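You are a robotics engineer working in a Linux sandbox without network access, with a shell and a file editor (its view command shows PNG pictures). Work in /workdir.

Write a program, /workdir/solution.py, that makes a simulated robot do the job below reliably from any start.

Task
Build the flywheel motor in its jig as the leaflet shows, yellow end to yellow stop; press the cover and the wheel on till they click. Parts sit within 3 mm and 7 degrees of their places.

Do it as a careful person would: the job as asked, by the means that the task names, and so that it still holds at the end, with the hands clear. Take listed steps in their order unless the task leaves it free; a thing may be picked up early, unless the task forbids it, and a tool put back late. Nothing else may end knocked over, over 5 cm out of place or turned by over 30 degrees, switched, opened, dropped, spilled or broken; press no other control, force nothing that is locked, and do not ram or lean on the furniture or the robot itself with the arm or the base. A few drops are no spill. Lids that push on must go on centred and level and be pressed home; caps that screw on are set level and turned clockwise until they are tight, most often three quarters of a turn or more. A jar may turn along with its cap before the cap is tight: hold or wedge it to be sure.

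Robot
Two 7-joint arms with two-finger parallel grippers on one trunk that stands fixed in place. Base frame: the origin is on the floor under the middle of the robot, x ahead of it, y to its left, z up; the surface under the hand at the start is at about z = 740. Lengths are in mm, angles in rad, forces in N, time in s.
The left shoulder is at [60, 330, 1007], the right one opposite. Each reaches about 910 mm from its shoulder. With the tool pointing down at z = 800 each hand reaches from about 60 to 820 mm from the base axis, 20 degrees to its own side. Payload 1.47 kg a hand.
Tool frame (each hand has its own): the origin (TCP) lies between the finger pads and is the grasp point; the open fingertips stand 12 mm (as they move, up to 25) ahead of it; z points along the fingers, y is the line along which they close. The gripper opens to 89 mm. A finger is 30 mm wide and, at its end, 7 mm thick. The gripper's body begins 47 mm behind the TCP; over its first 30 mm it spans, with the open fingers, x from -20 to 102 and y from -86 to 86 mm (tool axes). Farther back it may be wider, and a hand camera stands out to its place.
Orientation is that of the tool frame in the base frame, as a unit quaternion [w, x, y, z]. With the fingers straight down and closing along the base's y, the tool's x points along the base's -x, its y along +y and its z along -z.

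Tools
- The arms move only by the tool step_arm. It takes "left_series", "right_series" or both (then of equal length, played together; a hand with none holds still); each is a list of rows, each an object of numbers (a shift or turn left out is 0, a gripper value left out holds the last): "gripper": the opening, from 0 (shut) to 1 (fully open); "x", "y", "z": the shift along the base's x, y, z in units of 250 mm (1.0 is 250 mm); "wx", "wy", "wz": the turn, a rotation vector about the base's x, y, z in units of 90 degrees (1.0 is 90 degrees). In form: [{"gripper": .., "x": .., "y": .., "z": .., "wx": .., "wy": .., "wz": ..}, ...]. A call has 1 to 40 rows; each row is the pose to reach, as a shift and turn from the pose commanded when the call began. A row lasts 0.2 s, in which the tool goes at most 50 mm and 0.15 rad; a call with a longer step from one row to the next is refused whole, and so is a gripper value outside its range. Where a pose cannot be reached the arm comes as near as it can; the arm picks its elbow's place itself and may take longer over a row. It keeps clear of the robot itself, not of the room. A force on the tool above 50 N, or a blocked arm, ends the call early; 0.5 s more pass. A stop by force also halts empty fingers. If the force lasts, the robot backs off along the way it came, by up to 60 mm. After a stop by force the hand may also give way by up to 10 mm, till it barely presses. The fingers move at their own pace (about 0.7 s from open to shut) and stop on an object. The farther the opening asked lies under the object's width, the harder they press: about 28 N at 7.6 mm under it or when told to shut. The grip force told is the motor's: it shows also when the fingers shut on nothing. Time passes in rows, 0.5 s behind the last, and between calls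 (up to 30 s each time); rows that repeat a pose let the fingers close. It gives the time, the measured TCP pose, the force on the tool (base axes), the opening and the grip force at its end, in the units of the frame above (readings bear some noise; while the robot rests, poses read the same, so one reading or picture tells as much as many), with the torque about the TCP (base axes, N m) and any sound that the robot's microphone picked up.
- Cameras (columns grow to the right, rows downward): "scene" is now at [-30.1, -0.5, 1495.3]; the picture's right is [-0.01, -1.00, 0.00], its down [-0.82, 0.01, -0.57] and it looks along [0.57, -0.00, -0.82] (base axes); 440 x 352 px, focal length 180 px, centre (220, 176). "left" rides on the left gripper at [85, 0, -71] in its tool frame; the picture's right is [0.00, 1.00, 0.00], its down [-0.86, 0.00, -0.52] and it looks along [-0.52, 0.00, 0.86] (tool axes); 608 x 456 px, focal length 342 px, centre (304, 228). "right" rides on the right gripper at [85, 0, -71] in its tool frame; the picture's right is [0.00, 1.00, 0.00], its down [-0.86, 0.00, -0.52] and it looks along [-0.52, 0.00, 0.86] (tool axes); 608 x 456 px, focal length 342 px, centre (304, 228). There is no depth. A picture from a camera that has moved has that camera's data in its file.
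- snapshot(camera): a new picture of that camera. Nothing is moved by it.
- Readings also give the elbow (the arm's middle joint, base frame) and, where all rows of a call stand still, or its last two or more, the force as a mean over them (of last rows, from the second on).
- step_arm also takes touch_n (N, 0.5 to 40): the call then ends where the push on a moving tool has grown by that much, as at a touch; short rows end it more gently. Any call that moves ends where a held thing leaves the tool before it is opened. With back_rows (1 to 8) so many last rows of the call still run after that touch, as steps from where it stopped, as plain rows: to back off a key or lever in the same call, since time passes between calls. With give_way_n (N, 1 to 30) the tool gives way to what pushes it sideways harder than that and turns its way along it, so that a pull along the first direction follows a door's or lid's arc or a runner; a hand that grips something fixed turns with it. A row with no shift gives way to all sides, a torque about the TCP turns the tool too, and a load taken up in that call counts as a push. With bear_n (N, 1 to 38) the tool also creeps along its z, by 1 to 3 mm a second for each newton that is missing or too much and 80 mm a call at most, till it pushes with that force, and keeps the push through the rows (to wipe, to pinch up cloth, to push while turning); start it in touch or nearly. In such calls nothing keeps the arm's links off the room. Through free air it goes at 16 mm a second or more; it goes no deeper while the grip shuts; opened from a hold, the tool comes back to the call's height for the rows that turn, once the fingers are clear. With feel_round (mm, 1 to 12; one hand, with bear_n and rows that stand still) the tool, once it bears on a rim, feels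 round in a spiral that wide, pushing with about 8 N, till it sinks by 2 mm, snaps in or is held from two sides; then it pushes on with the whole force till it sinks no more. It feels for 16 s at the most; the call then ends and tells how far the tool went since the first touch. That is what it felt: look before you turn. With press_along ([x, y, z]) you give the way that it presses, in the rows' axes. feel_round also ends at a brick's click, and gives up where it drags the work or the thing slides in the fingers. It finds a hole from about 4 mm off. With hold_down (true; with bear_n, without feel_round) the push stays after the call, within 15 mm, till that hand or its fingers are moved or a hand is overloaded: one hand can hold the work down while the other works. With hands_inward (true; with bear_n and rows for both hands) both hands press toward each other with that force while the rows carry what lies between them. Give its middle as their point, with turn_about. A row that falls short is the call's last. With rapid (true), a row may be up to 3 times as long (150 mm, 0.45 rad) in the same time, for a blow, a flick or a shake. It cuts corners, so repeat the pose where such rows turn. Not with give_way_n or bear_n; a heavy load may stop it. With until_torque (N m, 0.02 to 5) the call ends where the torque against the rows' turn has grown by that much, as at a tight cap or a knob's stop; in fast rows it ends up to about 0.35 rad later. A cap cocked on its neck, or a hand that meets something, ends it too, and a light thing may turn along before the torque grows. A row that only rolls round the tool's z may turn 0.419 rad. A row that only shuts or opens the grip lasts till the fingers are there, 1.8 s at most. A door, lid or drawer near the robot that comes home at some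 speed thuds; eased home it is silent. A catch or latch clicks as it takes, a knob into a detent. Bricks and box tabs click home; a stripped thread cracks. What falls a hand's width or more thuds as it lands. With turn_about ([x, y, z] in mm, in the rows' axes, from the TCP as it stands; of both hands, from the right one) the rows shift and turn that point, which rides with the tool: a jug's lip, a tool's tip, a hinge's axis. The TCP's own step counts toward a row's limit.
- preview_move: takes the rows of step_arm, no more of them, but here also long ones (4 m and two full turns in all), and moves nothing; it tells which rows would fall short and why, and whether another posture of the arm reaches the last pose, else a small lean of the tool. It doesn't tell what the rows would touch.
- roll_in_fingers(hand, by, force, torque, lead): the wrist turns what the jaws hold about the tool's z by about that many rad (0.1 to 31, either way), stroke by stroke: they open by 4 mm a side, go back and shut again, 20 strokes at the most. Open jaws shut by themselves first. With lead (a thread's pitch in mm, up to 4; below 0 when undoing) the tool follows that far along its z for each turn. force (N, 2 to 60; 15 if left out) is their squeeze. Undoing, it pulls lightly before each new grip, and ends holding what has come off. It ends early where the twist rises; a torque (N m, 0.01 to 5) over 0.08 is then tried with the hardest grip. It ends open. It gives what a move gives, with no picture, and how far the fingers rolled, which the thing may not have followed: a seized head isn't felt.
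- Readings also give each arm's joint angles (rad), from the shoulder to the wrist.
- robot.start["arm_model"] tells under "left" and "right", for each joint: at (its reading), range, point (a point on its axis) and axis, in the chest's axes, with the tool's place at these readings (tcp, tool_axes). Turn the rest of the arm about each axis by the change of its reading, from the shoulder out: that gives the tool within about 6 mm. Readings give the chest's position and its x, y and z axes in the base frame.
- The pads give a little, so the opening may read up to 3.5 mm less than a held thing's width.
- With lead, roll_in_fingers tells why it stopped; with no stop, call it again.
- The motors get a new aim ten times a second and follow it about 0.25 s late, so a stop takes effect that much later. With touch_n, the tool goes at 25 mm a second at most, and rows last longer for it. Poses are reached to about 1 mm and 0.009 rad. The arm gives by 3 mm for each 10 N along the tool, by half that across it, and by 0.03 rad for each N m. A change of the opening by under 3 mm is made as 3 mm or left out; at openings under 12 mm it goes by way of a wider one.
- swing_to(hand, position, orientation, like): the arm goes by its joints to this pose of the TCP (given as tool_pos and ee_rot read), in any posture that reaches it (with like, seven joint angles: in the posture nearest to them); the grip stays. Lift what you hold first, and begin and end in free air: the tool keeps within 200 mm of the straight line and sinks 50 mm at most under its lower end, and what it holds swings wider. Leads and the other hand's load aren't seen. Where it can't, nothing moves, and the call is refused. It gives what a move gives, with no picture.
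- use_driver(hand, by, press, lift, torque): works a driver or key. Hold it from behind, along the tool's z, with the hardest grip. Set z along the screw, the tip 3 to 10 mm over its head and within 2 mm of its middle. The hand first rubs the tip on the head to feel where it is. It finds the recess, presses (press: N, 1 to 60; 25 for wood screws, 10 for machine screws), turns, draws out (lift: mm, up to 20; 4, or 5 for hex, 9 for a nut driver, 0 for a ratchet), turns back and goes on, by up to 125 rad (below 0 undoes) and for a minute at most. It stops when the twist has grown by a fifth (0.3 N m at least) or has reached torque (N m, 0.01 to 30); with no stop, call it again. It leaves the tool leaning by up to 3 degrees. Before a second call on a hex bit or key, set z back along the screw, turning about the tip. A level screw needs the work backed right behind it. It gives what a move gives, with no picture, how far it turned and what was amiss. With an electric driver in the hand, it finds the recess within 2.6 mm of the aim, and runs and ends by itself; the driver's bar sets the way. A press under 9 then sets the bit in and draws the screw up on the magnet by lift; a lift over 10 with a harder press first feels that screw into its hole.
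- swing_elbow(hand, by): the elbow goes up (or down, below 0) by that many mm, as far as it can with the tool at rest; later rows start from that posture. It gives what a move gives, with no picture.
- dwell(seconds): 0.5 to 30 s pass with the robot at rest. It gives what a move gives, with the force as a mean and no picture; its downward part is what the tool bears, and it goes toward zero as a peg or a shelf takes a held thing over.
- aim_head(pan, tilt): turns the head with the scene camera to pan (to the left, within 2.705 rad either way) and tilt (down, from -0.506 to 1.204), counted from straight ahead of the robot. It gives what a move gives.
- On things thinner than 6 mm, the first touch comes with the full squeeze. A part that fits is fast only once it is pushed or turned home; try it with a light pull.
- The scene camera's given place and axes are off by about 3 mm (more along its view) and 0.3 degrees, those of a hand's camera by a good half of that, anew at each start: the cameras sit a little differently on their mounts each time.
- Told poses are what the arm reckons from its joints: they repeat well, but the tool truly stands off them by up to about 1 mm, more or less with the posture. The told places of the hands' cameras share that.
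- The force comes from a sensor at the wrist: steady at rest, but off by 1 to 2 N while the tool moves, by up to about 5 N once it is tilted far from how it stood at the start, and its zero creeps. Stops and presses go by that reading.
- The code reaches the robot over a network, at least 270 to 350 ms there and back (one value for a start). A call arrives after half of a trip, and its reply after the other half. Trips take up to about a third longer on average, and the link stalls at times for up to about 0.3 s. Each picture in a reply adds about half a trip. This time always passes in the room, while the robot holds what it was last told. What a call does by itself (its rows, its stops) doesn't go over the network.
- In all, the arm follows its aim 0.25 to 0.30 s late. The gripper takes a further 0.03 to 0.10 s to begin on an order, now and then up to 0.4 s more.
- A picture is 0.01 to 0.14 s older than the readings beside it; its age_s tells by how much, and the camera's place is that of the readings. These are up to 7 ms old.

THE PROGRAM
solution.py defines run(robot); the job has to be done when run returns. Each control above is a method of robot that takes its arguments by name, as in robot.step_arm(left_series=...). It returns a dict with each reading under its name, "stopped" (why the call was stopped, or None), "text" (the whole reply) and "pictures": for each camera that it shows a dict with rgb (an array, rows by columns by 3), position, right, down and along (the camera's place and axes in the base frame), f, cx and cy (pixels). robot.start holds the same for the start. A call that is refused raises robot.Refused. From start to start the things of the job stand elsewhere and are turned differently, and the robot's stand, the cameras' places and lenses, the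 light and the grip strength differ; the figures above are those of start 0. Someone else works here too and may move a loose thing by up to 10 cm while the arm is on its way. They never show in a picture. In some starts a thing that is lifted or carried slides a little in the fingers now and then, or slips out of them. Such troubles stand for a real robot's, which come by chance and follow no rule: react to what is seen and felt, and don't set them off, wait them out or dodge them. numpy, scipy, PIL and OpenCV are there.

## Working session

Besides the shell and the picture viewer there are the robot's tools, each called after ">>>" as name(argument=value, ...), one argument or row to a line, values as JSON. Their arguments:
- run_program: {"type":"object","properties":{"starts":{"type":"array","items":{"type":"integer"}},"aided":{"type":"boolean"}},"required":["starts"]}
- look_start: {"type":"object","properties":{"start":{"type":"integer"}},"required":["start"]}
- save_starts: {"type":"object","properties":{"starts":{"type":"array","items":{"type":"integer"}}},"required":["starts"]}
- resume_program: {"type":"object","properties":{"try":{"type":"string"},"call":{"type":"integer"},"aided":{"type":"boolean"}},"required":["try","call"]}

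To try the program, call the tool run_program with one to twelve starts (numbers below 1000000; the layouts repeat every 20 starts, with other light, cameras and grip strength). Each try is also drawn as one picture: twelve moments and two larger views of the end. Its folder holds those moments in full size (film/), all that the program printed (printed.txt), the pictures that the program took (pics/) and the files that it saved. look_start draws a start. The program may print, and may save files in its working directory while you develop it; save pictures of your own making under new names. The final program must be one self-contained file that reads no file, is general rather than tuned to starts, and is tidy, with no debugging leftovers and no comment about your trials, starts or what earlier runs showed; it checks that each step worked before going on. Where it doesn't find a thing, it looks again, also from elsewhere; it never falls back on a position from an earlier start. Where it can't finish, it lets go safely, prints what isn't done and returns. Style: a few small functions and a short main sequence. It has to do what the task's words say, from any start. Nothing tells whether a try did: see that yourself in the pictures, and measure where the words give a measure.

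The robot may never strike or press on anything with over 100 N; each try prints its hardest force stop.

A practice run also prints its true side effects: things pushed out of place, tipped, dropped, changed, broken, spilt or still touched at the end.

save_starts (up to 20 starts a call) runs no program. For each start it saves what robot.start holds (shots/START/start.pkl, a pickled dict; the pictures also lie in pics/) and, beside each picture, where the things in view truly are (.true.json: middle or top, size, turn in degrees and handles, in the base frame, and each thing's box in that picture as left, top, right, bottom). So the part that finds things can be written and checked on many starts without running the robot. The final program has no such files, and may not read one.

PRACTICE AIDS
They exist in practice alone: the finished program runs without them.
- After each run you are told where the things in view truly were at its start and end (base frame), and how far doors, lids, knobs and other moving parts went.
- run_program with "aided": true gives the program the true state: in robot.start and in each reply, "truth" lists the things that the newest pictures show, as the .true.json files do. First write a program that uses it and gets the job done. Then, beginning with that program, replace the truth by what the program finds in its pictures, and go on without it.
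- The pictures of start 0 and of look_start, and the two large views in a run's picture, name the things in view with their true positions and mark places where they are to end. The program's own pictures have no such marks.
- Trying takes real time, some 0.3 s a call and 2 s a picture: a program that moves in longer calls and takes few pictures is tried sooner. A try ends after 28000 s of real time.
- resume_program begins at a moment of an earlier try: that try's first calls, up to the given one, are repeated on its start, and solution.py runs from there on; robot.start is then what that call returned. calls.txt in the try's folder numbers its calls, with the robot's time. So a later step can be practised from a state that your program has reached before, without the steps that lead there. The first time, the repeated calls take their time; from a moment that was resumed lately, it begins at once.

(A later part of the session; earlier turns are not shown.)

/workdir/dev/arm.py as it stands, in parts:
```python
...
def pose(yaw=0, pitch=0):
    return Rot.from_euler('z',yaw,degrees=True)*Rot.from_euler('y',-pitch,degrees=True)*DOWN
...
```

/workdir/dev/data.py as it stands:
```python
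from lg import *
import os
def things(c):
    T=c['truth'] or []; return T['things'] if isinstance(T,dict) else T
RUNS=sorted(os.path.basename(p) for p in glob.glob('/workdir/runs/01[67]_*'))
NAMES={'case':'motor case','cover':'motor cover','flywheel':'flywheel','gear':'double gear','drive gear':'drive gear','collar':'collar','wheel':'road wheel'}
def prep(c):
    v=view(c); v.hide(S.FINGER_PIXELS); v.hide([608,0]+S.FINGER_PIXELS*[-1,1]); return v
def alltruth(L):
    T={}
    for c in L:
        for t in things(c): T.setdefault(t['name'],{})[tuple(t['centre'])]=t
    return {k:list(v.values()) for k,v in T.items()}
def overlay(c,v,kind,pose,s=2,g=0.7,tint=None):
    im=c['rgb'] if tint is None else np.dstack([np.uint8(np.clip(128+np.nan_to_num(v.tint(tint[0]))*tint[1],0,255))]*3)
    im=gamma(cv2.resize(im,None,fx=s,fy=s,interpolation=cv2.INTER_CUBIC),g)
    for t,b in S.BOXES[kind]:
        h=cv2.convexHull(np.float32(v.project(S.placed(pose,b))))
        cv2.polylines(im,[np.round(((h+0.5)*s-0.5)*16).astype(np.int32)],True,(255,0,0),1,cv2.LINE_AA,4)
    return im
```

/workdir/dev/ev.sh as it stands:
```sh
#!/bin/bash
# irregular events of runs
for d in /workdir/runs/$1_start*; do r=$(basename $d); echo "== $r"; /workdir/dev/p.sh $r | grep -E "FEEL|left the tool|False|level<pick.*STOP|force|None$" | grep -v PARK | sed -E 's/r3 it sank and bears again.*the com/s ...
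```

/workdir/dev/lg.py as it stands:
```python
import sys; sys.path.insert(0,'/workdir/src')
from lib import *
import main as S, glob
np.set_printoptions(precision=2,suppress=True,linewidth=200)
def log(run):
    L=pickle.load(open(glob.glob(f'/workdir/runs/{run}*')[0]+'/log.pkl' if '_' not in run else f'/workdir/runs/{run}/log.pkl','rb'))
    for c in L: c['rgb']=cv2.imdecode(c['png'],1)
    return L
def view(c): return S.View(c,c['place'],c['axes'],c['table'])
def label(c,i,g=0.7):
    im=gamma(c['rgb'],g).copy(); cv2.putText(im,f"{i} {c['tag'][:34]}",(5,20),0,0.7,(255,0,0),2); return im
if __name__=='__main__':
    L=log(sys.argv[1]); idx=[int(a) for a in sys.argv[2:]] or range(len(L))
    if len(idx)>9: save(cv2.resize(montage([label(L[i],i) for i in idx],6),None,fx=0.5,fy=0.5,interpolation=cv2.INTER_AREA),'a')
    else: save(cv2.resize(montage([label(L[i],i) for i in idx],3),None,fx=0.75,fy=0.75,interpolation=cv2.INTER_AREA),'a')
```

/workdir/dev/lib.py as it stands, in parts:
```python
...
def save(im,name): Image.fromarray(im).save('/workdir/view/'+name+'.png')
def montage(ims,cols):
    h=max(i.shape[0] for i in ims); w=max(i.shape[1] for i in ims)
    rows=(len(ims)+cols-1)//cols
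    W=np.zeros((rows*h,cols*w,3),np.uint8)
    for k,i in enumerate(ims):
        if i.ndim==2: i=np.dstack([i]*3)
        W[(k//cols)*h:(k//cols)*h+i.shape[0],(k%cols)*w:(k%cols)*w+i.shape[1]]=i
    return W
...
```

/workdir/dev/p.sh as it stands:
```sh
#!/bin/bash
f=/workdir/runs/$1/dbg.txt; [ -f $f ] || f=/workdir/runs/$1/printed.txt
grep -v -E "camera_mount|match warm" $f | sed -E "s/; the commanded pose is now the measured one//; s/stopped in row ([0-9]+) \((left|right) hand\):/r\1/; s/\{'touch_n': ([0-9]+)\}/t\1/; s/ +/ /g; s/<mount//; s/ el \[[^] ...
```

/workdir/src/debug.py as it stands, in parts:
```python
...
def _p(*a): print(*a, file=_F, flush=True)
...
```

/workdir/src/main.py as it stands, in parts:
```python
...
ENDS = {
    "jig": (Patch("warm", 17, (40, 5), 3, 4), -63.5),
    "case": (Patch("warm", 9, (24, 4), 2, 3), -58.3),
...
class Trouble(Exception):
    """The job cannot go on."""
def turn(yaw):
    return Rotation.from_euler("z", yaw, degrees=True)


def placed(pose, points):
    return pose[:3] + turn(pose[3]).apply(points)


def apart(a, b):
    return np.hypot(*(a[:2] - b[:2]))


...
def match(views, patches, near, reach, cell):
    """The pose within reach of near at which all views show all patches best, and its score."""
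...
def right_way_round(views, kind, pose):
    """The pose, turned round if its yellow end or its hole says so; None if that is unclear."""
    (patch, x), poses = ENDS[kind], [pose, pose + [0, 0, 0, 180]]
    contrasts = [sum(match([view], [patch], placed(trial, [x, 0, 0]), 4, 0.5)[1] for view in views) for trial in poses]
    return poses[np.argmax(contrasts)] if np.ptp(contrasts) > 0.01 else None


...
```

```bash
cd /workdir; sed -i 's/"jig": (Patch("warm", 17, (40, 5), 3, 4), -63.5)/"jig": (Patch("warm", 17, 5, 3, 0), -63.5)/; s/placed(trial, \[x, 0, 0\]), 4, 0.5)/placed(trial, [x, 0, 0]), 3, 0.5)/; s/np.ptp(contrasts) > 0.01 /np.ptp(contrasts) > 0.02 /' src/main.py; dev/ev.sh 023; dev/p.sh 023_start10 | grep -E "look.*inspect|match_levels|triang|fit_boxes|inspect |pick " | grep -v " [lr] " | cut -c1-130 | head -70
```

```text
== 023_start10
 look 0 :survey<find_jig None
 look 24 drive gear:survey None
 inspect collar None
== 023_start14
 look 0 :survey<find_jig None
 68 FEEL at [599.3 11.6 774.6] [1.3, 0.9, 0.2] 54.0 sankm [: [-1.5, 0.4, -3.4]']
== 023_start2
 look 0 :survey<find_jig None
 76 FEEL at [499.8 -88.6 776. ] [1.4, -4.9, 4.1] 54.1 [: [0.0, 2.3, -0.7]']
 93 FEEL at [499.3 -87.2 775.8] [1.2, -4.0, 4.6] 54.4 [: [-0.5, 1.4, -0.1]']
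== 023_start8
 look 0 :survey<find_jig None
 fit_boxes jig [549.39 10.12 740. 89.93] 0.0 1.0
 fit_boxes jig [549.13 10.34 740. 89.95] 0.0 1.0
 look 4 case:inspect TRUE [563 328 755] foot 740 yaw 109 tilt 0
 look 5 case:inspect TRUE [563 328 755] foot 740 yaw 109 tilt 0
 match_levels dark [561.25 325.3 748. 110. ] 0.73
 fit_boxes case [562.06 328.19 740.61 109.17] 0.48 0.82
 fit_boxes case [562.12 328.37 740. 109.04] 0.0 0.64
 inspect case [562.12 328.37 740. 109.04]
 pick case [ 0.23 0. -23.8 0. ]
 fit_boxes jig [549.65 10.36 740. 89.92] 0.0 0.98
 look 9 flywheel:inspect TRUE [ 607 -217 751] foot 744 yaw -105 tilt 0
 look 10 flywheel:inspect TRUE [ 607 -217 751] foot 744 yaw -105 tilt 0
 match_levels brass [ 607.53 -217.31 744. 0. ] 0.85
 triangulate [ 607.06 -217.04 744.04 0. ]
 inspect flywheel [ 607.06 -217.04 744. 0. ]
 pick flywheel [ 0.26 -0.08 -31.7 0. ]
 fit_boxes jig [549.73 10.47 740. 90.02] 0.0 0.98
 look 15 first gear:inspect TRUE [ 593 -275 750] foot 744 yaw -65 tilt 0
 look 16 first gear:inspect TRUE [ 593 -275 750] foot 744 yaw -65 tilt 0
 match_levels white [ 590.68 -271.86 752. 0. ] 0.95
 triangulate [ 592.81 -275.21 744.26 0. ]
 inspect first gear [ 592.81 -275.21 744. 0. ]
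 pick first gear [ 0.21 0.14 -30.8 0. ]
 fit_boxes jig [549.97 10.47 740. 89.98] 0.0 0.98
 look 21 second gear:inspect TRUE [ 541 -201 750] foot 744 yaw -25 tilt 0
 look 22 second gear:inspect TRUE [ 541 -201 750] foot 744 yaw -25 tilt 0
 match_levels white [ 538.83 -197.34 752. 0. ] 0.96
 triangulate [ 540.97 -200.84 743.94 0. ]
 inspect second gear [ 540.97 -200.84 744. 0. ]
 pick second gear [ -0.06 0.1 -31. 0. ]
 fit_boxes jig [549.94 10.44 740. 89.89] 0.0 0.97
 look 27 drive gear:inspect TRUE [ 574 -332 757] foot 744 yaw 15 tilt 0
 look 28 drive gear:inspect TRUE [ 574 -332 757] foot 744 yaw 15 tilt 0
 match_levels red [ 573.68 -332.36 744. 0. ] 0.89
 triangulate [ 574.13 -332.62 744.29 0. ]
 inspect drive gear [ 574.13 -332.62 744. 0. ]
 pick drive gear [ -0.48 0.03 -36. 0. ]
 fit_boxes jig [549.7 10.73 740. 90.08] 0.0 0.98
 look 33 collar:inspect TRUE [ 600 -229 750] foot 744 yaw -99 tilt 0
 look 34 collar:inspect TRUE [ 600 -229 750] foot 744 yaw -99 tilt 0
 match_levels blue [ 589.43 -228.11 748. 0. ] 0.1
 inspect collar None
 look 37 collar:inspect TRUE [ 600 -229 750] foot 744 yaw -99 tilt 0
 look 38 collar:inspect TRUE [ 600 -229 750] foot 744 yaw -99 tilt 0
 match_levels blue [ 598.93 -227.11 748. 0. ] 0.77
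 triangulate [ 599.71 -228.88 744.26 0. ]
 inspect collar [ 599.71 -228.88 744. 0. ]
 pick collar [ -0.05 -0.05 -28.9 0. ]
 fit_boxes jig [549.41 10.03 740. 90.03] 0.0 0.99
 look 49 cover:inspect TRUE [429 1 756] foot 740 yaw 64 tilt 0
 look 50 cover:inspect TRUE [429 1 756] foot 740 yaw 64 tilt 0
 match_levels haze [428.6 2.98 740. 65. ] 0.88
 fit_boxes cover [428.11 1.91 739.81 63.74] 1.12 0.59
 fit_boxes cover [428.51 1.6 740. 63.71] 0.0 0.49
 inspect cover [428.51 1.6 740. 63.71]
 pick cover [ -0.04 -0. -35.7 -0. ]
 fit_boxes jig [549.81 10.6 740. 89.96] 0.0 0.98
 look 54 wheel:inspect TRUE [ 510 -311 751] foot 744 yaw -105 tilt 0
 look 55 wheel:inspect TRUE [ 510 -311 751] foot 744 yaw -105 tilt 0
 match_levels yellow [ 510.36 -310.61 744. 0. ] 0.89
 triangulate [ 510.57 -310.75 743.73 0. ]
 inspect wheel [ 510.57 -310.75 744. 0. ]
 pick wheel [ -0.35 0.5 -25.8 0. ]
```

```bash
cd /workdir; cat > dev/drop.py <<'E'

# ======== practice only: lets each part go on its way, to exercise the recovery
_D = dict(left=None, gone=0.0)
class _Dropper:
    def __init__(self, robot): self._r = robot
    def __getattr__(self, k): return getattr(self._r, k)
    def step_arm(self, **k):
        key = next(x for x in k if x.endswith('series')); rows = k[key]
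        if _D['left'] is None or not _D.get('armed'): return self._r.step_arm(**k)
        xy = np.array([[0, 0]] + [[r.get('x', 0), r.get('y', 0)] for r in rows]) * 250
        cum = np.cumsum(np.linalg.norm(np.diff(xy, axis=0), axis=1))
        if cum[-1] < _D['left']:
            _D['left'] -= cum[-1]; return self._r.step_arm(**k)
        i = int(np.argmax(cum >= _D['left'])); _D['left'] = None
        k[key] = rows[:i] + [dict(r, gripper=min(1, (_D['width'] + 8) / 89)) for r in rows[i:i + 3]]
        self._r.step_arm(**k)
        r = self._r.step_arm(**{key: [{'gripper': 0.0}]})
        r['stopped'] = 'the held thing left the tool (forced)'
        return r
_insert1, _mount1 = insert, mount
def insert(hand, part, held, seat):
    if part.name in DROP and part.name not in _D:
        _D[part.name] = 1; _D['width'] = part.width
        side = np.sign(turn(-seat[3]).apply(hand.place - seat[:3])[1])
        total = apart(hand.place, placed(seat, [0, 80 * side, 0])) + 80
        _D['left'] = _rng.uniform(*SPAN) * total if SPAN[1] <= 1 else max(total - _rng.uniform(*SPAN), 1)
    _D['armed'] = True
    try: return _insert1(hand, part, held, seat)
    finally: _D['armed'] = False
def mount(hand, part, jig, home):
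    try:
        _mount1(hand, part, jig, home); _p('RESULT', part.name, 'ok')
    except Trouble as t:
        _p('RESULT', part.name, 'FAILED', t)
        if part.name == 'case': raise
    if part.name == DROP[-1]: raise Trouble('end of practice')
_run1 = run
def run(robot):
    global _rng
    _rng = np.random.default_rng(int(abs(robot.start['left_tool_pos'][0]) * 10) + SEED)
    _run1(_Dropper(robot))
E
cat > dev/mkdrop.sh <<'E'
#!/bin/bash
# usage: mkdrop.sh "'case','flywheel'" "0.1,1.0" seed
cd /workdir; (cat src/main.py src/debug.py; echo "DROP=[$1]; SPAN=($2); SEED=$3"; cat dev/drop.py) > solution.py
E
cat > dev/dr.py <<'E'
import sys,glob,re
for d in sorted(glob.glob('/workdir/runs/'+sys.argv[1]+'_*')):
    out=[];cur=None
    for l in open(d+'/dbg.txt'):
        l=re.sub(r' +',' ',l.strip())
        if 'left the tool' in l and cur is None: cur=['%s %s'%(d.split('_start')[1], 'forced' if 'forced' in l else 'REAL')]; last=None
        elif cur is not None:
            m=re.match(r'look (\d+) \S+.*?:inspect\S* TRUE (.*)',l)
            if m and m[2]!=last: cur.append('#%s %s'%(m[1],re.sub(r' yaw \S+','',m[2]).replace('[ ','[').replace(' foot ','f').replace(' tilt ','t'))); last=m[2]
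            if l.startswith('inspect'): cur.append('I'+('-' if 'None' in l else '%.0f'%float(l.split('[')[1].split()[2])))
            if l.startswith('pick'): cur.append('P'+('-' if 'None' in l else '+'))
            if l.startswith('search'): cur.append('S')
            if l.startswith('insert') and len(cur)>1: cur.append('ins'+l.split()[-1][0])
            if l.startswith('press'): cur.append('press'+l.split()[-1][0])
            if 'force' in l and 'STOP' in l and 'forced' not in l: cur.append('FORCESTOP')
        if l.startswith('RESULT'):
            if cur or 'FAILED' in l: print(l[7:40],'|',' '.join(cur or [d]))
            cur=None
E
chmod +x dev/mkdrop.sh; dev/mkdrop.sh "'case','flywheel','first gear','second gear','drive gear','collar','cover','wheel'" "0.1,1.0" 1
```

```text
(no output)
```

>>> run_program(
  starts=[0,1,4,5,7,9],
  aided=true,
)

```text
start 0: the program ran to its end; ended at 1115 s after 545 calls; force stops 0; side effects: none; picture: runs/024_start0/film.png
truly, at the start (base frame, mm): motor case middle [421.0, -2.0, 755.0], turned -55.0 degrees; flywheel middle [491.0, -183.0, 751.0], turned -59.0 degrees; double gear middle [525.0, -233.0, 750.0], turned -19.0 degrees; double gear middle [435.0, -220.0, 750.0], turned 21.0 degrees; drive gear middle [553.0, -286.0, 757.0], turned 61.0 degrees; collar middle [462.0, -268.0, 750.0], turned -59.0 degrees; motor cover middle [534.0, 201.0, 756.0], turned 123.0 degrees; road wheel middle [494.0, -317.0, 751.0], turned -59.0 degrees; gear tray middle [495.0, -251.0, 748.0], turned -59.0 degrees
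truly, at the end (base frame, mm): motor case middle [550.0, 10.0, 765.0], turned -90.0 degrees; flywheel middle [487.0, 52.0, 753.0], turned -58.0 degrees; motor cover middle [550.0, 10.0, 770.0], turned -90.0 degrees; road wheel middle [550.0, -24.0, 794.0], turned -17.0 degrees; gear tray middle [495.0, -250.0, 748.0], turned -58.0 degrees
Not done: end of practice

start 1: the program ran to its end; ended at 1678 s after 748 calls; force stops 0; side effects: none; picture: runs/024_start1/film.png
truly, at the start (base frame, mm): motor case middle [573.0, 144.0, 755.0], turned 103.0 degrees; flywheel middle [584.0, -246.0, 751.0], turned -94.0 degrees; double gear middle [581.0, -306.0, 750.0], turned -54.0 degrees; double gear middle [516.0, -243.0, 750.0], turned -14.0 degrees; drive gear middle [573.0, -366.0, 757.0], turned 26.0 degrees; collar middle [511.0, -298.0, 750.0], turned -94.0 degrees; motor cover middle [540.0, 279.0, 756.0], turned 8.0 degrees; road wheel middle [507.0, -356.0, 751.0], turned -94.0 degrees; gear tray middle [546.0, -303.0, 748.0], turned -94.0 degrees
truly, at the end (base frame, mm): motor case middle [613.0, -19.0, 763.0], turned -102.0 degrees; flywheel middle [666.0, 22.0, 749.0], turned -45.0 degrees; double gear middle [553.0, -29.0, 756.0], turned -22.0 degrees; double gear middle [549.0, -53.0, 759.0], turned -33.0 degrees; drive gear middle [547.0, -78.0, 765.0], turned 36.0 degrees; motor cover middle [509.0, 112.0, 756.0], turned -42.0 degrees; road wheel middle [493.0, -232.0, 751.0], turned -96.0 degrees
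Not done: end of practice

start 4: the program ran to its end; ended at 1188 s after 591 calls; force stops 0; side effects: none; picture: runs/024_start4/film.png
truly, at the start (base frame, mm): motor case middle [594.0, 216.0, 755.0], turned -1.0 degrees; flywheel middle [672.0, -216.0, 751.0], turned -125.0 degrees; double gear middle [639.0, -266.0, 750.0], turned -85.0 degrees; double gear middle [615.0, -178.0, 750.0], turned -45.0 degrees; drive gear middle [602.0, -313.0, 757.0], turned -5.0 degrees; collar middle [583.0, -223.0, 750.0], turned -125.0 degrees; motor cover middle [475.0, 318.0, 756.0], turned -151.0 degrees; road wheel middle [549.0, -271.0, 751.0], turned -125.0 degrees; gear tray middle [610.0, -246.0, 748.0], turned -125.0 degrees
truly, at the end (base frame, mm): motor case middle [601.0, 10.0, 765.0], turned -90.0 degrees; flywheel middle [600.0, 44.0, 761.0], turned -88.0 degrees; double gear middle [599.0, -1.0, 772.0], turned -132.0 degrees; double gear middle [667.0, 18.0, 746.0], turned -58.0 degrees; drive gear middle [600.0, -24.0, 784.0], turned -21.0 degrees; collar middle [542.0, -45.0, 746.0], turned -108.0 degrees; motor cover middle [601.0, 10.0, 769.0], turned -90.0 degrees; road wheel middle [600.0, -24.0, 794.0], turned -129.0 degrees
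Not done: end of practice

start 5: the program ran to its end; ended at 334 s after 152 calls; force stops 0; side effects: none; picture: runs/024_start5/film.png
truly, at the start (base frame, mm): motor case middle [584.0, 415.0, 755.0], turned -34.0 degrees; flywheel middle [598.0, -64.0, 751.0], turned -95.0 degrees; double gear middle [594.0, -124.0, 750.0], turned -55.0 degrees; double gear middle [530.0, -59.0, 750.0], turned -15.0 degrees; drive gear middle [586.0, -183.0, 757.0], turned 25.0 degrees; collar middle [524.0, -114.0, 750.0], turned -95.0 degrees; motor cover middle [429.0, 248.0, 756.0], turned 143.0 degrees; road wheel middle [519.0, -173.0, 751.0], turned -95.0 degrees; gear tray middle [559.0, -120.0, 748.0], turned -95.0 degrees
truly, at the end (base frame, mm): motor case middle [582.0, 411.0, 755.0], turned -30.0 degrees; flywheel middle [598.0, -64.0, 751.0], turned -95.0 degrees; double gear middle [594.0, -124.0, 750.0], turned -55.0 degrees; double gear middle [530.0, -59.0, 750.0], turned -15.0 degrees; drive gear middle [586.0, -183.0, 757.0], turned 25.0 degrees; collar middle [524.0, -114.0, 750.0], turned -95.0 degrees; motor cover middle [429.0, 248.0, 756.0], turned 143.0 degrees; road wheel middle [519.0, -173.0, 751.0], turned -95.0 degrees
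Not done: the case did not go on

start 7: the program ran to its end; ended at 1285 s after 641 calls; force stops 0; side effects: none; picture: runs/024_start7/film.png
truly, at the start (base frame, mm): motor case middle [572.0, 229.0, 755.0], turned 103.0 degrees; flywheel middle [555.0, -205.0, 751.0], turned -98.0 degrees; double gear middle [549.0, -264.0, 750.0], turned -58.0 degrees; double gear middle [487.0, -197.0, 750.0], turned -18.0 degrees; drive gear middle [538.0, -323.0, 757.0], turned 22.0 degrees; collar middle [479.0, -252.0, 750.0], turned -98.0 degrees; motor cover middle [359.0, 198.0, 756.0], turned 109.0 degrees; road wheel middle [472.0, -310.0, 751.0], turned -98.0 degrees; gear tray middle [514.0, -259.0, 748.0], turned -98.0 degrees; leaflet middle [773.0, 11.0, 873.0], turned -99.0 degrees
truly, at the end (base frame, mm): motor case middle [494.0, -279.0, 759.0], turned -131.0 degrees; flywheel middle [516.0, -254.0, 755.0], turned 159.0 degrees; double gear middle [503.0, -273.0, 761.0], turned -116.0 degrees; double gear middle [485.0, -287.0, 767.0], turned -69.0 degrees; drive gear middle [631.0, -22.0, 753.0], turned 9.0 degrees; collar middle [516.0, -254.0, 769.0], turned -105.0 degrees; motor cover middle [359.0, 198.0, 756.0], turned 109.0 degrees; road wheel middle [486.0, -309.0, 773.0], turned -129.0 degrees; gear tray middle [514.0, -259.0, 748.0], turned -98.0 degrees
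Not done: end of practice

start 9: the program ran to its end; ended at 1043 s after 549 calls; force stops 0; side effects: none; picture: runs/024_start9/film.png
truly, at the start (base frame, mm): motor case middle [598.0, 153.0, 755.0], turned 41.0 degrees; flywheel middle [524.0, -254.0, 751.0], turned -106.0 degrees; double gear middle [510.0, -312.0, 750.0], turned -66.0 degrees; double gear middle [459.0, -237.0, 750.0], turned -26.0 degrees; drive gear middle [490.0, -369.0, 757.0], turned 14.0 degrees; collar middle [442.0, -289.0, 750.0], turned -106.0 degrees; motor cover middle [427.0, 34.0, 756.0], turned 77.0 degrees; road wheel middle [427.0, -346.0, 751.0], turned -106.0 degrees; gear tray middle [476.0, -302.0, 748.0], turned -106.0 degrees
truly, at the end (base frame, mm): motor case middle [550.0, -90.0, 765.0], turned -90.0 degrees; flywheel middle [551.0, -56.0, 761.0], turned -125.0 degrees; double gear middle [554.0, -79.0, 767.0], turned -77.0 degrees; double gear middle [531.0, -102.0, 764.0], turned -19.0 degrees; drive gear middle [550.0, -124.0, 784.0], turned 1.0 degrees; collar middle [413.0, -12.0, 746.0], turned -166.0 degrees; motor cover middle [404.0, -98.0, 764.0], turned -86.0 degrees; road wheel middle [550.0, -124.0, 794.0], turned -151.0 degrees; gear tray middle [476.0, -302.0, 748.0], turned -106.0 degrees
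Not done: end of practice
```

```bash
cd /workdir; python3 dev/dr.py 024 | cut -c1-330
```

```text
case ok | 0 forced #8 [444 5 755]f740t0 I741 P+ #12 [422 -4 755]f740t0 I740 P+ insT
flywheel FAILED the flywheel did  | 0 forced #22 [488 46 754]f738t21 I744 P- #26 [486 46 753]f738t19 I744 P- #30 [485 46 753]f738t18 I744 P- #34 [485 46 753]f738t18 I744 P- #38 [485 46 753]f738t19 I744 P- I744 P- #46 [486 46 753]f738t19 I744 P-
first gear ok | 0 forced #56 [471 19 752]f737t21 I746 P+ #61 [528 -236 750]f744t0 I744 P+ insT
second gear ok | 0 forced #72 [443 -180 757]f743t24 I749 P+ #79 [435 -220 750]f744t0 I744 P+ insT
drive gear ok | 0 forced #90 [591 -173 753]f740t0 I740 P+ #95 [553 -285 757]f744t0 I744 P+ insT
collar ok | 0 forced #106 [471 26 746]f740t0 I741 P- I741 P+ #115 [462 -268 750]f744t0 I744 P+ insT
cover FAILED the cover is not to  | 0 forced pressF #125 [538 13 780]f756t12 I-
wheel ok | 0 forced #143 [486 -211 751]f744t0 I744 P+ insF #148 [486 -212 751]f744t0 I744 P+ insT pressT
case ok | 1 forced #6 [616 -39 762]f740t15 I748 P- #10 [624 -39 761]f740t12 I745 P- #14 [649 -37 755]f740t0 I740 P+ insT
flywheel FAILED the flywheel is n | 1 forced #24 [571 -5 765]f752t17 I758 P- I758 P- #32 [571 -5 765]f752t16 I758 P- I758 P- #40 [570 -5 765]f752t16 I758 P+ #45 [661 27 748]f739t176 I-
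first gear ok | 1 forced #65 [598 -213 758]f741t32 I740 P- #69 [599 -220 756]f741t23 I749 P+ #74 [582 -303 750]f744t0 I744 P+ insT
second gear ok | 1 forced #85 [495 -156 746]f740t0 I740 P+ #90 [517 -242 750]f744t0 I744 P+ insT
drive gear ok | 1 forced #101 [603 -219 763]f741t27 I753 P+ #106 [573 -366 757]f744t0 I744 P+ insT
collar ok | 1 forced #117 [498 -192 762]f756t0 I757 P+ #122 [511 -296 750]f744t0 I744 P+ insT
cover FAILED the cover did not go | 1 forced #132 [504 113 756]f740t0 I740 P+ insF #136 [505 112 756]f740t0 I740 P+ insF #140 [506 113 756]f740t0 I740 P+ insF #144 [507 112 756]f740t0 I740 P+ insF #148 [508 112 756]f740t0 I740 P+ insF I740 P+ insF #156 [509 112 756]f740t0 I740 P+ insF
wheel FAILED the wheel did not go | 1 forced #166 [492 -232 751]f744t0 I744 P- I744 P- I744 P- #178 [493 -232 751]f744t0 I744 P- I744 P- I744 P- I744 P-
case ok | 4 forced #6 [601 20 769]f750t3 I775 P- #8 [600 20 769]f750t3 I753 P+ #12 [601 215 755]f740t0 I740 P+ insT
flywheel ok | 4 forced #22 [669 -177 758]f743t24 I751 P- #28 [668 -178 758]f743t23 I750 P+ #33 [672 -215 751]f744t0 I744 P+ insT
first gear FAILED the first gear  | 4 forced #44 [660 19 753]f737t24 I744 P- #48 [665 17 752]f738t19 I744 P- #52 [667 16 746]f740t0 I739 P- I740 P- I740 P- I740 P- I739 P-
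second gear ok | 4 forced #78 [667 17 746]f740t0 #80 [679 -5 749]f739t10 I744 P+ insT
drive gear ok | 4 forced #89 [663 -95 753]f740t0 I740 P+ #94 [602 -314 757]f744t0 I744 P+ insT
collar FAILED the collar did not  | 4 forced #105 [542 -45 746]f740t0 I740 P- I740 P- I740 P- I740 P- I740 P- I741 P- I740 P-
cover ok | 4 forced #140 [481 282 756]f740t0 I740 P+ insF #144 [505 113 756]f740t0 I740 P+ insT pressT
wheel ok | 4 forced #154 [513 -85 747]f740t0 I740 P+ #159 [550 -271 751]f744t0 I744 P+ insT pressT
case FAILED the case did not go o | /workdir/runs/024_start5
case ok | 7 forced #6 [575 141 755]f740t0 I740 P+ insT
flywheel ok | 7 forced #16 [565 -76 753]f738t19 I744 P- #20 [567 -75 753]f738t17 I744 P- #24 [571 -74 747]f740t0 I741 P+ #29 [556 -205 751]f744t0 I744 P+ insT
first gear ok | 7 forced #40 [545 22 756]f750t0 I750 P+ #45 [549 -264 750]f744t0 I744 P+ insT
second gear ok | 7 forced #56 [473 -161 757]f742t28 I739 P- #60 [473 -165 756]f742t24 I760 P- I747 P- #68 [479 -172 750]f744t0 I744 P- I744 P- I744 P+ insT
drive gear FAILED the drive gear  | 7 forced #87 [631 -22 753]f740t0 I-
collar ok | 7 forced #103 [446 -87 746]f740t0 I741 P- I741 P+ #112 [480 -250 750]f744t0 I744 P+ insT
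cover FAILED the cover did not go | /workdir/runs/024_start7
wheel FAILED the wheel did not go | 7 forced pressF #158 [459 -23 762]f745t21 I755 P- I750 P+ #167 [475 -309 751]f744t0 I744 P+ insT pressF #172 [500 -27 777]f755t28 I763 P+ #177 [476 -302 751]f744t0 I744 P+ insT pressF #182 [501 -27 777]f758t28 I774 P+ #185 [486 -309 773]f742t55 I- S
case ok | 9 forced #6 [638 -15 764]f740t8 I744 P+ #10 [601 154 755]f740t0 I740 P+ insT
flywheel ok | 9 forced #20 [528 -56 766]f751t19 I759 P+ #25 [525 -255 751]f744t0 I744 P+ insT
first gear ok | 9 forced #36 [473 -78 746]f740t0 I740 P+ #41 [510 -312 750]f744t0 I744 P+ insT
second gear FAILED the second gea | 9 forced #52 [531 -102 764]f752t18 I744 P- #56 [530 -102 764]f752t18 I744 P- #60 [531 -102 764]f752t18 I746 P- I747 P- I744 P- #72 [531 -103 764]f752t17 I744 P- I744 P-
drive gear ok | 9 forced #86 [475 -124 753]f740t0 I740 P+ #91 [490 -369 757]f744t0 I744 P+ insT
collar FAILED the collar is not t | 9 forced #102 [419 -36 746]f738t90 I749 P- I-
cover FAILED the cover did not go | 9 forced #121 [422 -97 764]f740t90 I- S I747 P- #133 [428 -97 764]f740t90 I761 P- #137 [423 -97 764]f740t90 I759 P- #141 [421 -97 764]f740t90 I761 P- #143 [419 -97 764]f740t90 I767 P- #145 [412 -97 764]f740t90 I768 P-
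wheel ok | 9 forced #153 [445 -247 751]f744t0 I744 P+ insT pressT
```

```bash
cd /workdir; dev/p.sh 024_start5 q | sed -n 14,50p | cut -c1-190; echo; dev/p.sh 024_start7 q | grep -A400 "RESULT collar" | sed -n 10,45p | cut -c1-190
```

```text
 24 l case:travel<search to [ 580.4 259.1 1000. ] yaw 90.0 err [-0. 0.6 0. ] F [-0.1, -0.2, -0.1] op 88.7 q 0.3,0.2,-0.2,1.7,0.0,1.2,-1.5 
 look 2 case:search<mount TRUE [584 415 755] foot 740 yaw -34 tilt 0
 26 l case:travel<search to [ 480.4 259.1 1000. ] yaw 90.0 err [ 0.1 0.1 -0.8] F [0.2, 0.1, 0.1] op 88.7 q 0.3,-0.2,-0.2,2.1,-0.0,1.2,-1.4 
 look 3 case:search<mount TRUE [584 415 755] foot 740 yaw -34 tilt 0
 search case [583.76 410.48 740. 150. ]
 30 l case:travel<inspect to [583.8 410.5 850. ] yaw 100.0 err [-0.2 0.2 -0.7] F [0.1, -0.1, -0.1] op 88.7 q 0.2,0.4,-0.3,2.0,0.2,0.8,-1.7 
 31 l case:travel<inspect to [583.8 410.5 810. ] yaw 100.0 err [-0.1 0.1 0. ] F [0.1, 0.1, 0.2] op 88.7 q 0.1,0.4,-0.3,2.0,0.2,0.8,-1.7 
 look 4 case:inspect<mount TRUE [584 415 755] foot 740 yaw -34 tilt 0
 35 l case:inspect<mount to [583.7 410.5 810. ] yaw 150.0 err [ 0.2 -0.1 0.1] F [0.0, -0.2, 0.1] op 88.7 q 0.3,0.5,-0.5,2.0,0.3,0.8,-0.9 
 look 5 case:inspect<mount TRUE [584 415 755] foot 740 yaw -34 tilt 0
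 match_levels dark [586.76 410.48 748. 145. ] 0.71
 fit_boxes case [585.19 413.32 741.93 145.44] 5.76 0.62
 inspect case [585.19 413.32 741.93 145.44]
 38 l case:pick<put_on to [585.2 413.3 810. ] yaw 145.4 err [0.1 0.1 0.2] F [0.0, -0.2, 0.2] op 70.7 q 0.3,0.5,-0.4,2.0,0.3,0.8,-0.9 
 42 l case:level<pick<put_on to [585.2 413.3 765.7] yaw 145.4 err [-0.1 -0.3 -0.1] F [0.0, 0.0, 0.2] op 70.7 q 0.2,0.6,-0.4,2.0,0.3,0.7,-1.0 t5 
 44 l case:grip<pick<put_on to [585.2 413.3 765.7] yaw 145.4 err [ 0. -0.3 0.2] F [0.1, -0.1, 0.1] op 54.1 q 0.2,0.6,-0.4,2.0,0.3,0.7,-1.0 
 pick case [ 0.11 -0. -23.67 0. ]
 46 l case:level<carry<put_on to [585.2 413.3 803.7] yaw 145.4 err [-0.4 -0.5 0.2] F [0.0, -0.2, 0.0] op 54.1 q 0.3,0.5,-0.5,2.0,0.3,0.8,-1.0 
 48 l case:carry<put_on to [583.9 410.4 803.7] yaw 150.0 err [-0.3 0.3 0. ] F [0.3, -0.2, -0.2] op 54.1 q 0.3,0.5,-0.5,2.0,0.3,0.8,-0.9 
 54 l case:level<lower<put_on to [583.9 410.4 760.7] yaw 150.0 err [0.2 0.3 5.1] F [0.1, -0.4, 0.4] op 54.1 q 0.2,0.5,-0.4,2.0,0.3,0.7,-0.9 t4 STOP r28 touch 
 56 l case:grip<put_on to [583.9 410.4 765.8] yaw 150.0 err [0.3 0.3 0. ] F [0.2, -0.3, 0.2] op 63.9 q 0.2,0.5,-0.4,2.0,0.3,0.7,-0.9 
 58 l case:level<travel<inspect to [583.9 410.4 850. ] yaw 150.0 err [ 0.2 0.1 -0.4] F [-0.1, -0.4, 0.0] op 63.9 q 0.3,0.4,-0.5,2.0,0.2,0.9,-0.8 
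 60 l case:travel<inspect to [584.2 410.7 850. ] yaw 100.0 err [ 0.1 0. -0.1] F [0.1, -0.1, 0.1] op 88.7 q 0.2,0.4,-0.3,2.0,0.1,0.9,-1.6 
 look 6 case:inspect<mount TRUE [582 412 755] foot 740 yaw -30 tilt 0
 64 l case:inspect<mount to [584.2 410.7 850. ] yaw 150.0 err [-0.1 -0.4 0. ] F [0.0, 0.0, 0.0] op 88.7 q 0.3,0.4,-0.5,2.0,0.2,0.9,-0.8 
 look 7 case:inspect<mount TRUE [582 412 755] foot 740 yaw -30 tilt 0
 match_levels dark [587.2 408.2 748. 150. ] 0.77
 fit_boxes case [583.5 411.3 740.69 150.04] 0.09 0.71
 right_way_round case [583.5 411.3 740. 330.04]
 fit_boxes case [583.4 411.59 740. 330.11] 0.0 0.79
 69 l case:travel<inspect to [583.4 411.6 850. ] yaw 100.1 err [-0.2 -0.1 0.1] F [-0.1, -0.3, 0.1] op 88.7 q 0.2,0.4,-0.3,2.0,0.1,0.9,-1.6 
 70 l case:travel<inspect to [583.4 411.6 810. ] yaw 100.1 err [ 0.3 -0.4 0. ] F [0.0, -0.2, -0.2] op 88.7 q 0.1,0.4,-0.3,2.0,0.2,0.8,-1.7 
 look 8 case:inspect<mount TRUE [582 412 755] foot 740 yaw -30 tilt 0
 74 l case:inspect<mount to [583.5 411.4 810. ] yaw 150.1 err [-0.2 -0.1 -0.3] F [0.3, -0.1, 0.1] op 88.7 q 0.3,0.5,-0.5,2.0,0.3,0.8,-0.9 
 look 9 case:inspect<mount TRUE [582 412 755] foot 740 yaw -30 tilt 0
 match_levels dark [586.4 408.09 748. 150. ] 0.73
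 fit_boxes case [583.72 410.36 741.86 149.98] 6.16 0.6

 823 l cover:travel<search to [ 430.1 159.3 1000. ] yaw 90.0 err [ 0. -0.7 0.3] F [0.1, -0.3, 0.1] op 88.9 q 0.5,-0.2,-0.0,2.2,-0.0,1.2,-1.1 
 look 119 cover:search<mount TRUE [359 198 756] foot 740 yaw 109 tilt 0
 search cover [358.49 198.09 740. 110. ]
 826 l cover:travel<inspect to [358.5 198.1 850. ] yaw 60.0 err [-0.5 0.1 0.1] F [0.0, -0.1, 0.0] op 88.9 q 0.6,-0.3,-0.2,2.7,-0.1,0.7,-1.6 
 828 l cover:travel<inspect to [358.5 198.1 810. ] yaw 60.0 err [0.2 0.2 0.2] F [0.0, -0.2, 0.2] op 88.9 q 0.6,-0.2,-0.2,2.8,-0.1,0.6,-1.6 
 look 120 cover:inspect<mount TRUE [359 198 756] foot 740 yaw 109 tilt 0
 831 l cover:inspect<mount to [358.6 198.2 810.1] yaw 110.0 err [ 0.4 -0.2 0.3] F [0.0, -0.2, 0.0] op 88.9 q 0.5,-0.2,-0.1,2.8,-0.0,0.6,-0.8 
 look 121 cover:inspect<mount TRUE [359 198 756] foot 740 yaw 109 tilt 0
 match_levels haze [358.49 196.59 740. 110. ] 0.79
 fit_boxes cover [359.45 197.54 740.34 108.93] 0.46 0.63
 right_way_round cover None
 inspect cover None
 835 l cover:level<travel<search to [358.6 198.2 850. ] yaw 110.0 err [ 0.2 0.2 -0.1] F [0.1, -0.3, -0.2] op 88.9 q 0.5,-0.3,-0.1,2.7,-0.0,0.7,-0.8 
 837 l cover:travel<search to [ 530.1 159.3 1000. ] yaw 90.0 err [-0.2 0.3 0.4] F [0.0, -0.2, 0.0] op 88.9 q 0.5,0.1,-0.1,1.9,0.0,1.2,-1.2 
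 look 122 cover:search<mount TRUE [359 198 756] foot 740 yaw 109 tilt 0
 840 l cover:travel<search to [ 430.1 159.3 1000. ] yaw 90.0 err [ 0.1 0.3 -0.8] F [0.1, -0.2, -0.1] op 88.9 q 0.5,-0.2,-0.1,2.2,-0.0,1.2,-1.1 
 look 123 cover:search<mount TRUE [359 198 756] foot 740 yaw 109 tilt 0
 search cover [358.49 198.09 740. 110. ]
 843 l cover:travel<inspect to [358.5 198.1 850. ] yaw 60.0 err [-0.5 -0.3 -0.2] F [0.2, 0.0, 0.0] op 88.9 q 0.5,-0.3,-0.1,2.7,-0.1,0.7,-1.6 
 844 l cover:travel<inspect to [358.5 198.1 810. ] yaw 60.0 err [ 0.5 0.3 -0.1] F [0.0, -0.1, 0.2] op 88.9 q 0.6,-0.2,-0.1,2.7,-0.0,0.6,-1.6 
 look 124 cover:inspect<mount TRUE [359 198 756] foot 740 yaw 109 tilt 0
 848 l cover:inspect<mount to [358.7 198.2 810. ] yaw 110.0 err [ 0.1 -0.1 0.1] F [0.1, -0.1, 0.1] op 88.9 q 0.5,-0.2,-0.0,2.7,-0.0,0.6,-0.8 
 look 125 cover:inspect<mount TRUE [359 198 756] foot 740 yaw 109 tilt 0
 match_levels haze [358.49 196.59 740. 110. ] 0.79
 fit_boxes cover [359.06 197.63 740.09 108.95] 0.37 0.73
 right_way_round cover None
 inspect cover None
 851 l cover:level<travel<search to [358.7 198.2 850. ] yaw 110.0 err [-0.2 -0.2 0.1] F [0.2, -0.2, -0.3] op 88.9 q 0.4,-0.3,-0.0,2.7,-0.0,0.7,-0.8 
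 854 l cover:travel<search to [ 530.1 159.3 1000. ] yaw 90.0 err [ 0. 0.2 -0.1] F [0.1, -0.2, -0.2] op 88.9 q 0.4,0.1,-0.1,1.8,0.0,1.2,-1.2 
 look 126 cover:search<mount TRUE [359 198 756] foot 740 yaw 109 tilt 0
 856 l cover:travel<search to [ 430.1 159.3 1000. ] yaw 90.0 err [-0.3 -0.6 0.2] F [0.2, -0.2, 0.0] op 88.9 q 0.5,-0.2,-0.0,2.2,-0.0,1.2,-1.1 
 look 127 cover:search<mount TRUE [359 198 756] foot 740 yaw 109 tilt 0
 search cover [359.09 197.29 740. 110. ]
 859 l cover:travel<inspect to [359.1 197.3 850. ] yaw 60.0 err [-0.1 -0.3 0.5] F [0.0, -0.2, -0.2] op 88.9 q 0.6,-0.3,-0.2,2.7,-0.1,0.7,-1.6 
 861 l cover:travel<inspect to [359.1 197.3 810. ] yaw 60.0 err [-0.2 0.2 -0.5] F [0.2, -0.2, 0.1] op 88.9 q 0.6,-0.2,-0.2,2.7,-0.1,0.6,-1.6 
 look 128 cover:inspect<mount TRUE [359 198 756] foot 740 yaw 109 tilt 0
```

```bash
cd /workdir/dev; cat > t33.py <<'E'
from data import *
P=S.Patch
cands=[P("warm", 31, 10, 5, 4),P("shade", 31, 10, 5, 4),P("cool", 31, 10, 5, 4)]
for d in sorted(glob.glob('/workdir/runs/02[34]_*')):
    run=os.path.basename(d); L=log(run); seen=set()
    idx=[i for i,c in enumerate(L) if c['tag'].startswith('cover:inspect')]
    for i in idx[::2]:
        t=[t for t in things(L[i]) if t['name']=='motor cover']
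        if not t or t[0]['tilt']>1 or (t[0]['yaw']//10) in seen: continue
        t=t[0]; seen.add(t['yaw']//10); pose=np.r_[t['centre'][:2],740,t['yaw']]; s='%s %d'%(run,i)
        for c in L[i:i+2]:
            v=prep(c); s+='  [%3.0f]'%((c['yaw']-pose[3])%360)
            for patch in cands[:2]:
                s+=' %.3f/%.3f'%tuple(S.match([v],[patch],S.placed(tr,[33.9,0,0]),3,0.5)[1] for tr in (pose,pose+[0,0,0,180]))
        print(s)
L=log('024_start7'); L5=log('024_start5')
save(montage([label(L[120],120),label(L[121],121),label(L5[4],4),label(L5[5],5)],2),'a')
E
python3 t33.py
```

```text
023_start10 49  [311] 0.041/0.006 0.095/0.017  [  1] 0.014/0.002 0.093/0.008
023_start14 39  [229] 0.061/-0.000 0.045/0.001  [179] 0.060/0.004 0.042/0.001
023_start2 39  [131] 0.062/0.007 0.103/0.009  [181] 0.057/0.000 0.090/0.001
023_start8 41  [231] 0.060/0.009 0.075/0.006  [181] 0.052/-0.000 0.099/0.004
024_start0 123  [307] 0.024/0.009 0.102/0.015  [357] 0.017/-0.000 0.096/0.002
024_start1 130  [127] 0.059/0.005 0.062/0.006  [177] 0.058/0.003 0.115/0.010
024_start1 132  [110] 0.013/-0.001 0.099/0.003  [160] 0.054/0.004 0.120/0.008
024_start4 138  [231] 0.059/0.005 0.042/0.006  [181] 0.058/0.002 0.055/0.011
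024_start4 140  [242] 0.013/-0.000 0.103/-0.000  [192] 0.049/0.000 0.081/0.004
024_start4 144  [139] 0.054/-0.000 0.074/0.000  [189] 0.047/0.000 0.085/0.005
024_start7 120  [311] 0.012/0.011 0.098/-0.002  [  1] 0.015/0.002 0.099/-0.002
024_start9 119  [308] 0.026/0.011 0.072/0.012  [358] 0.018/0.002 0.072/0.011
```

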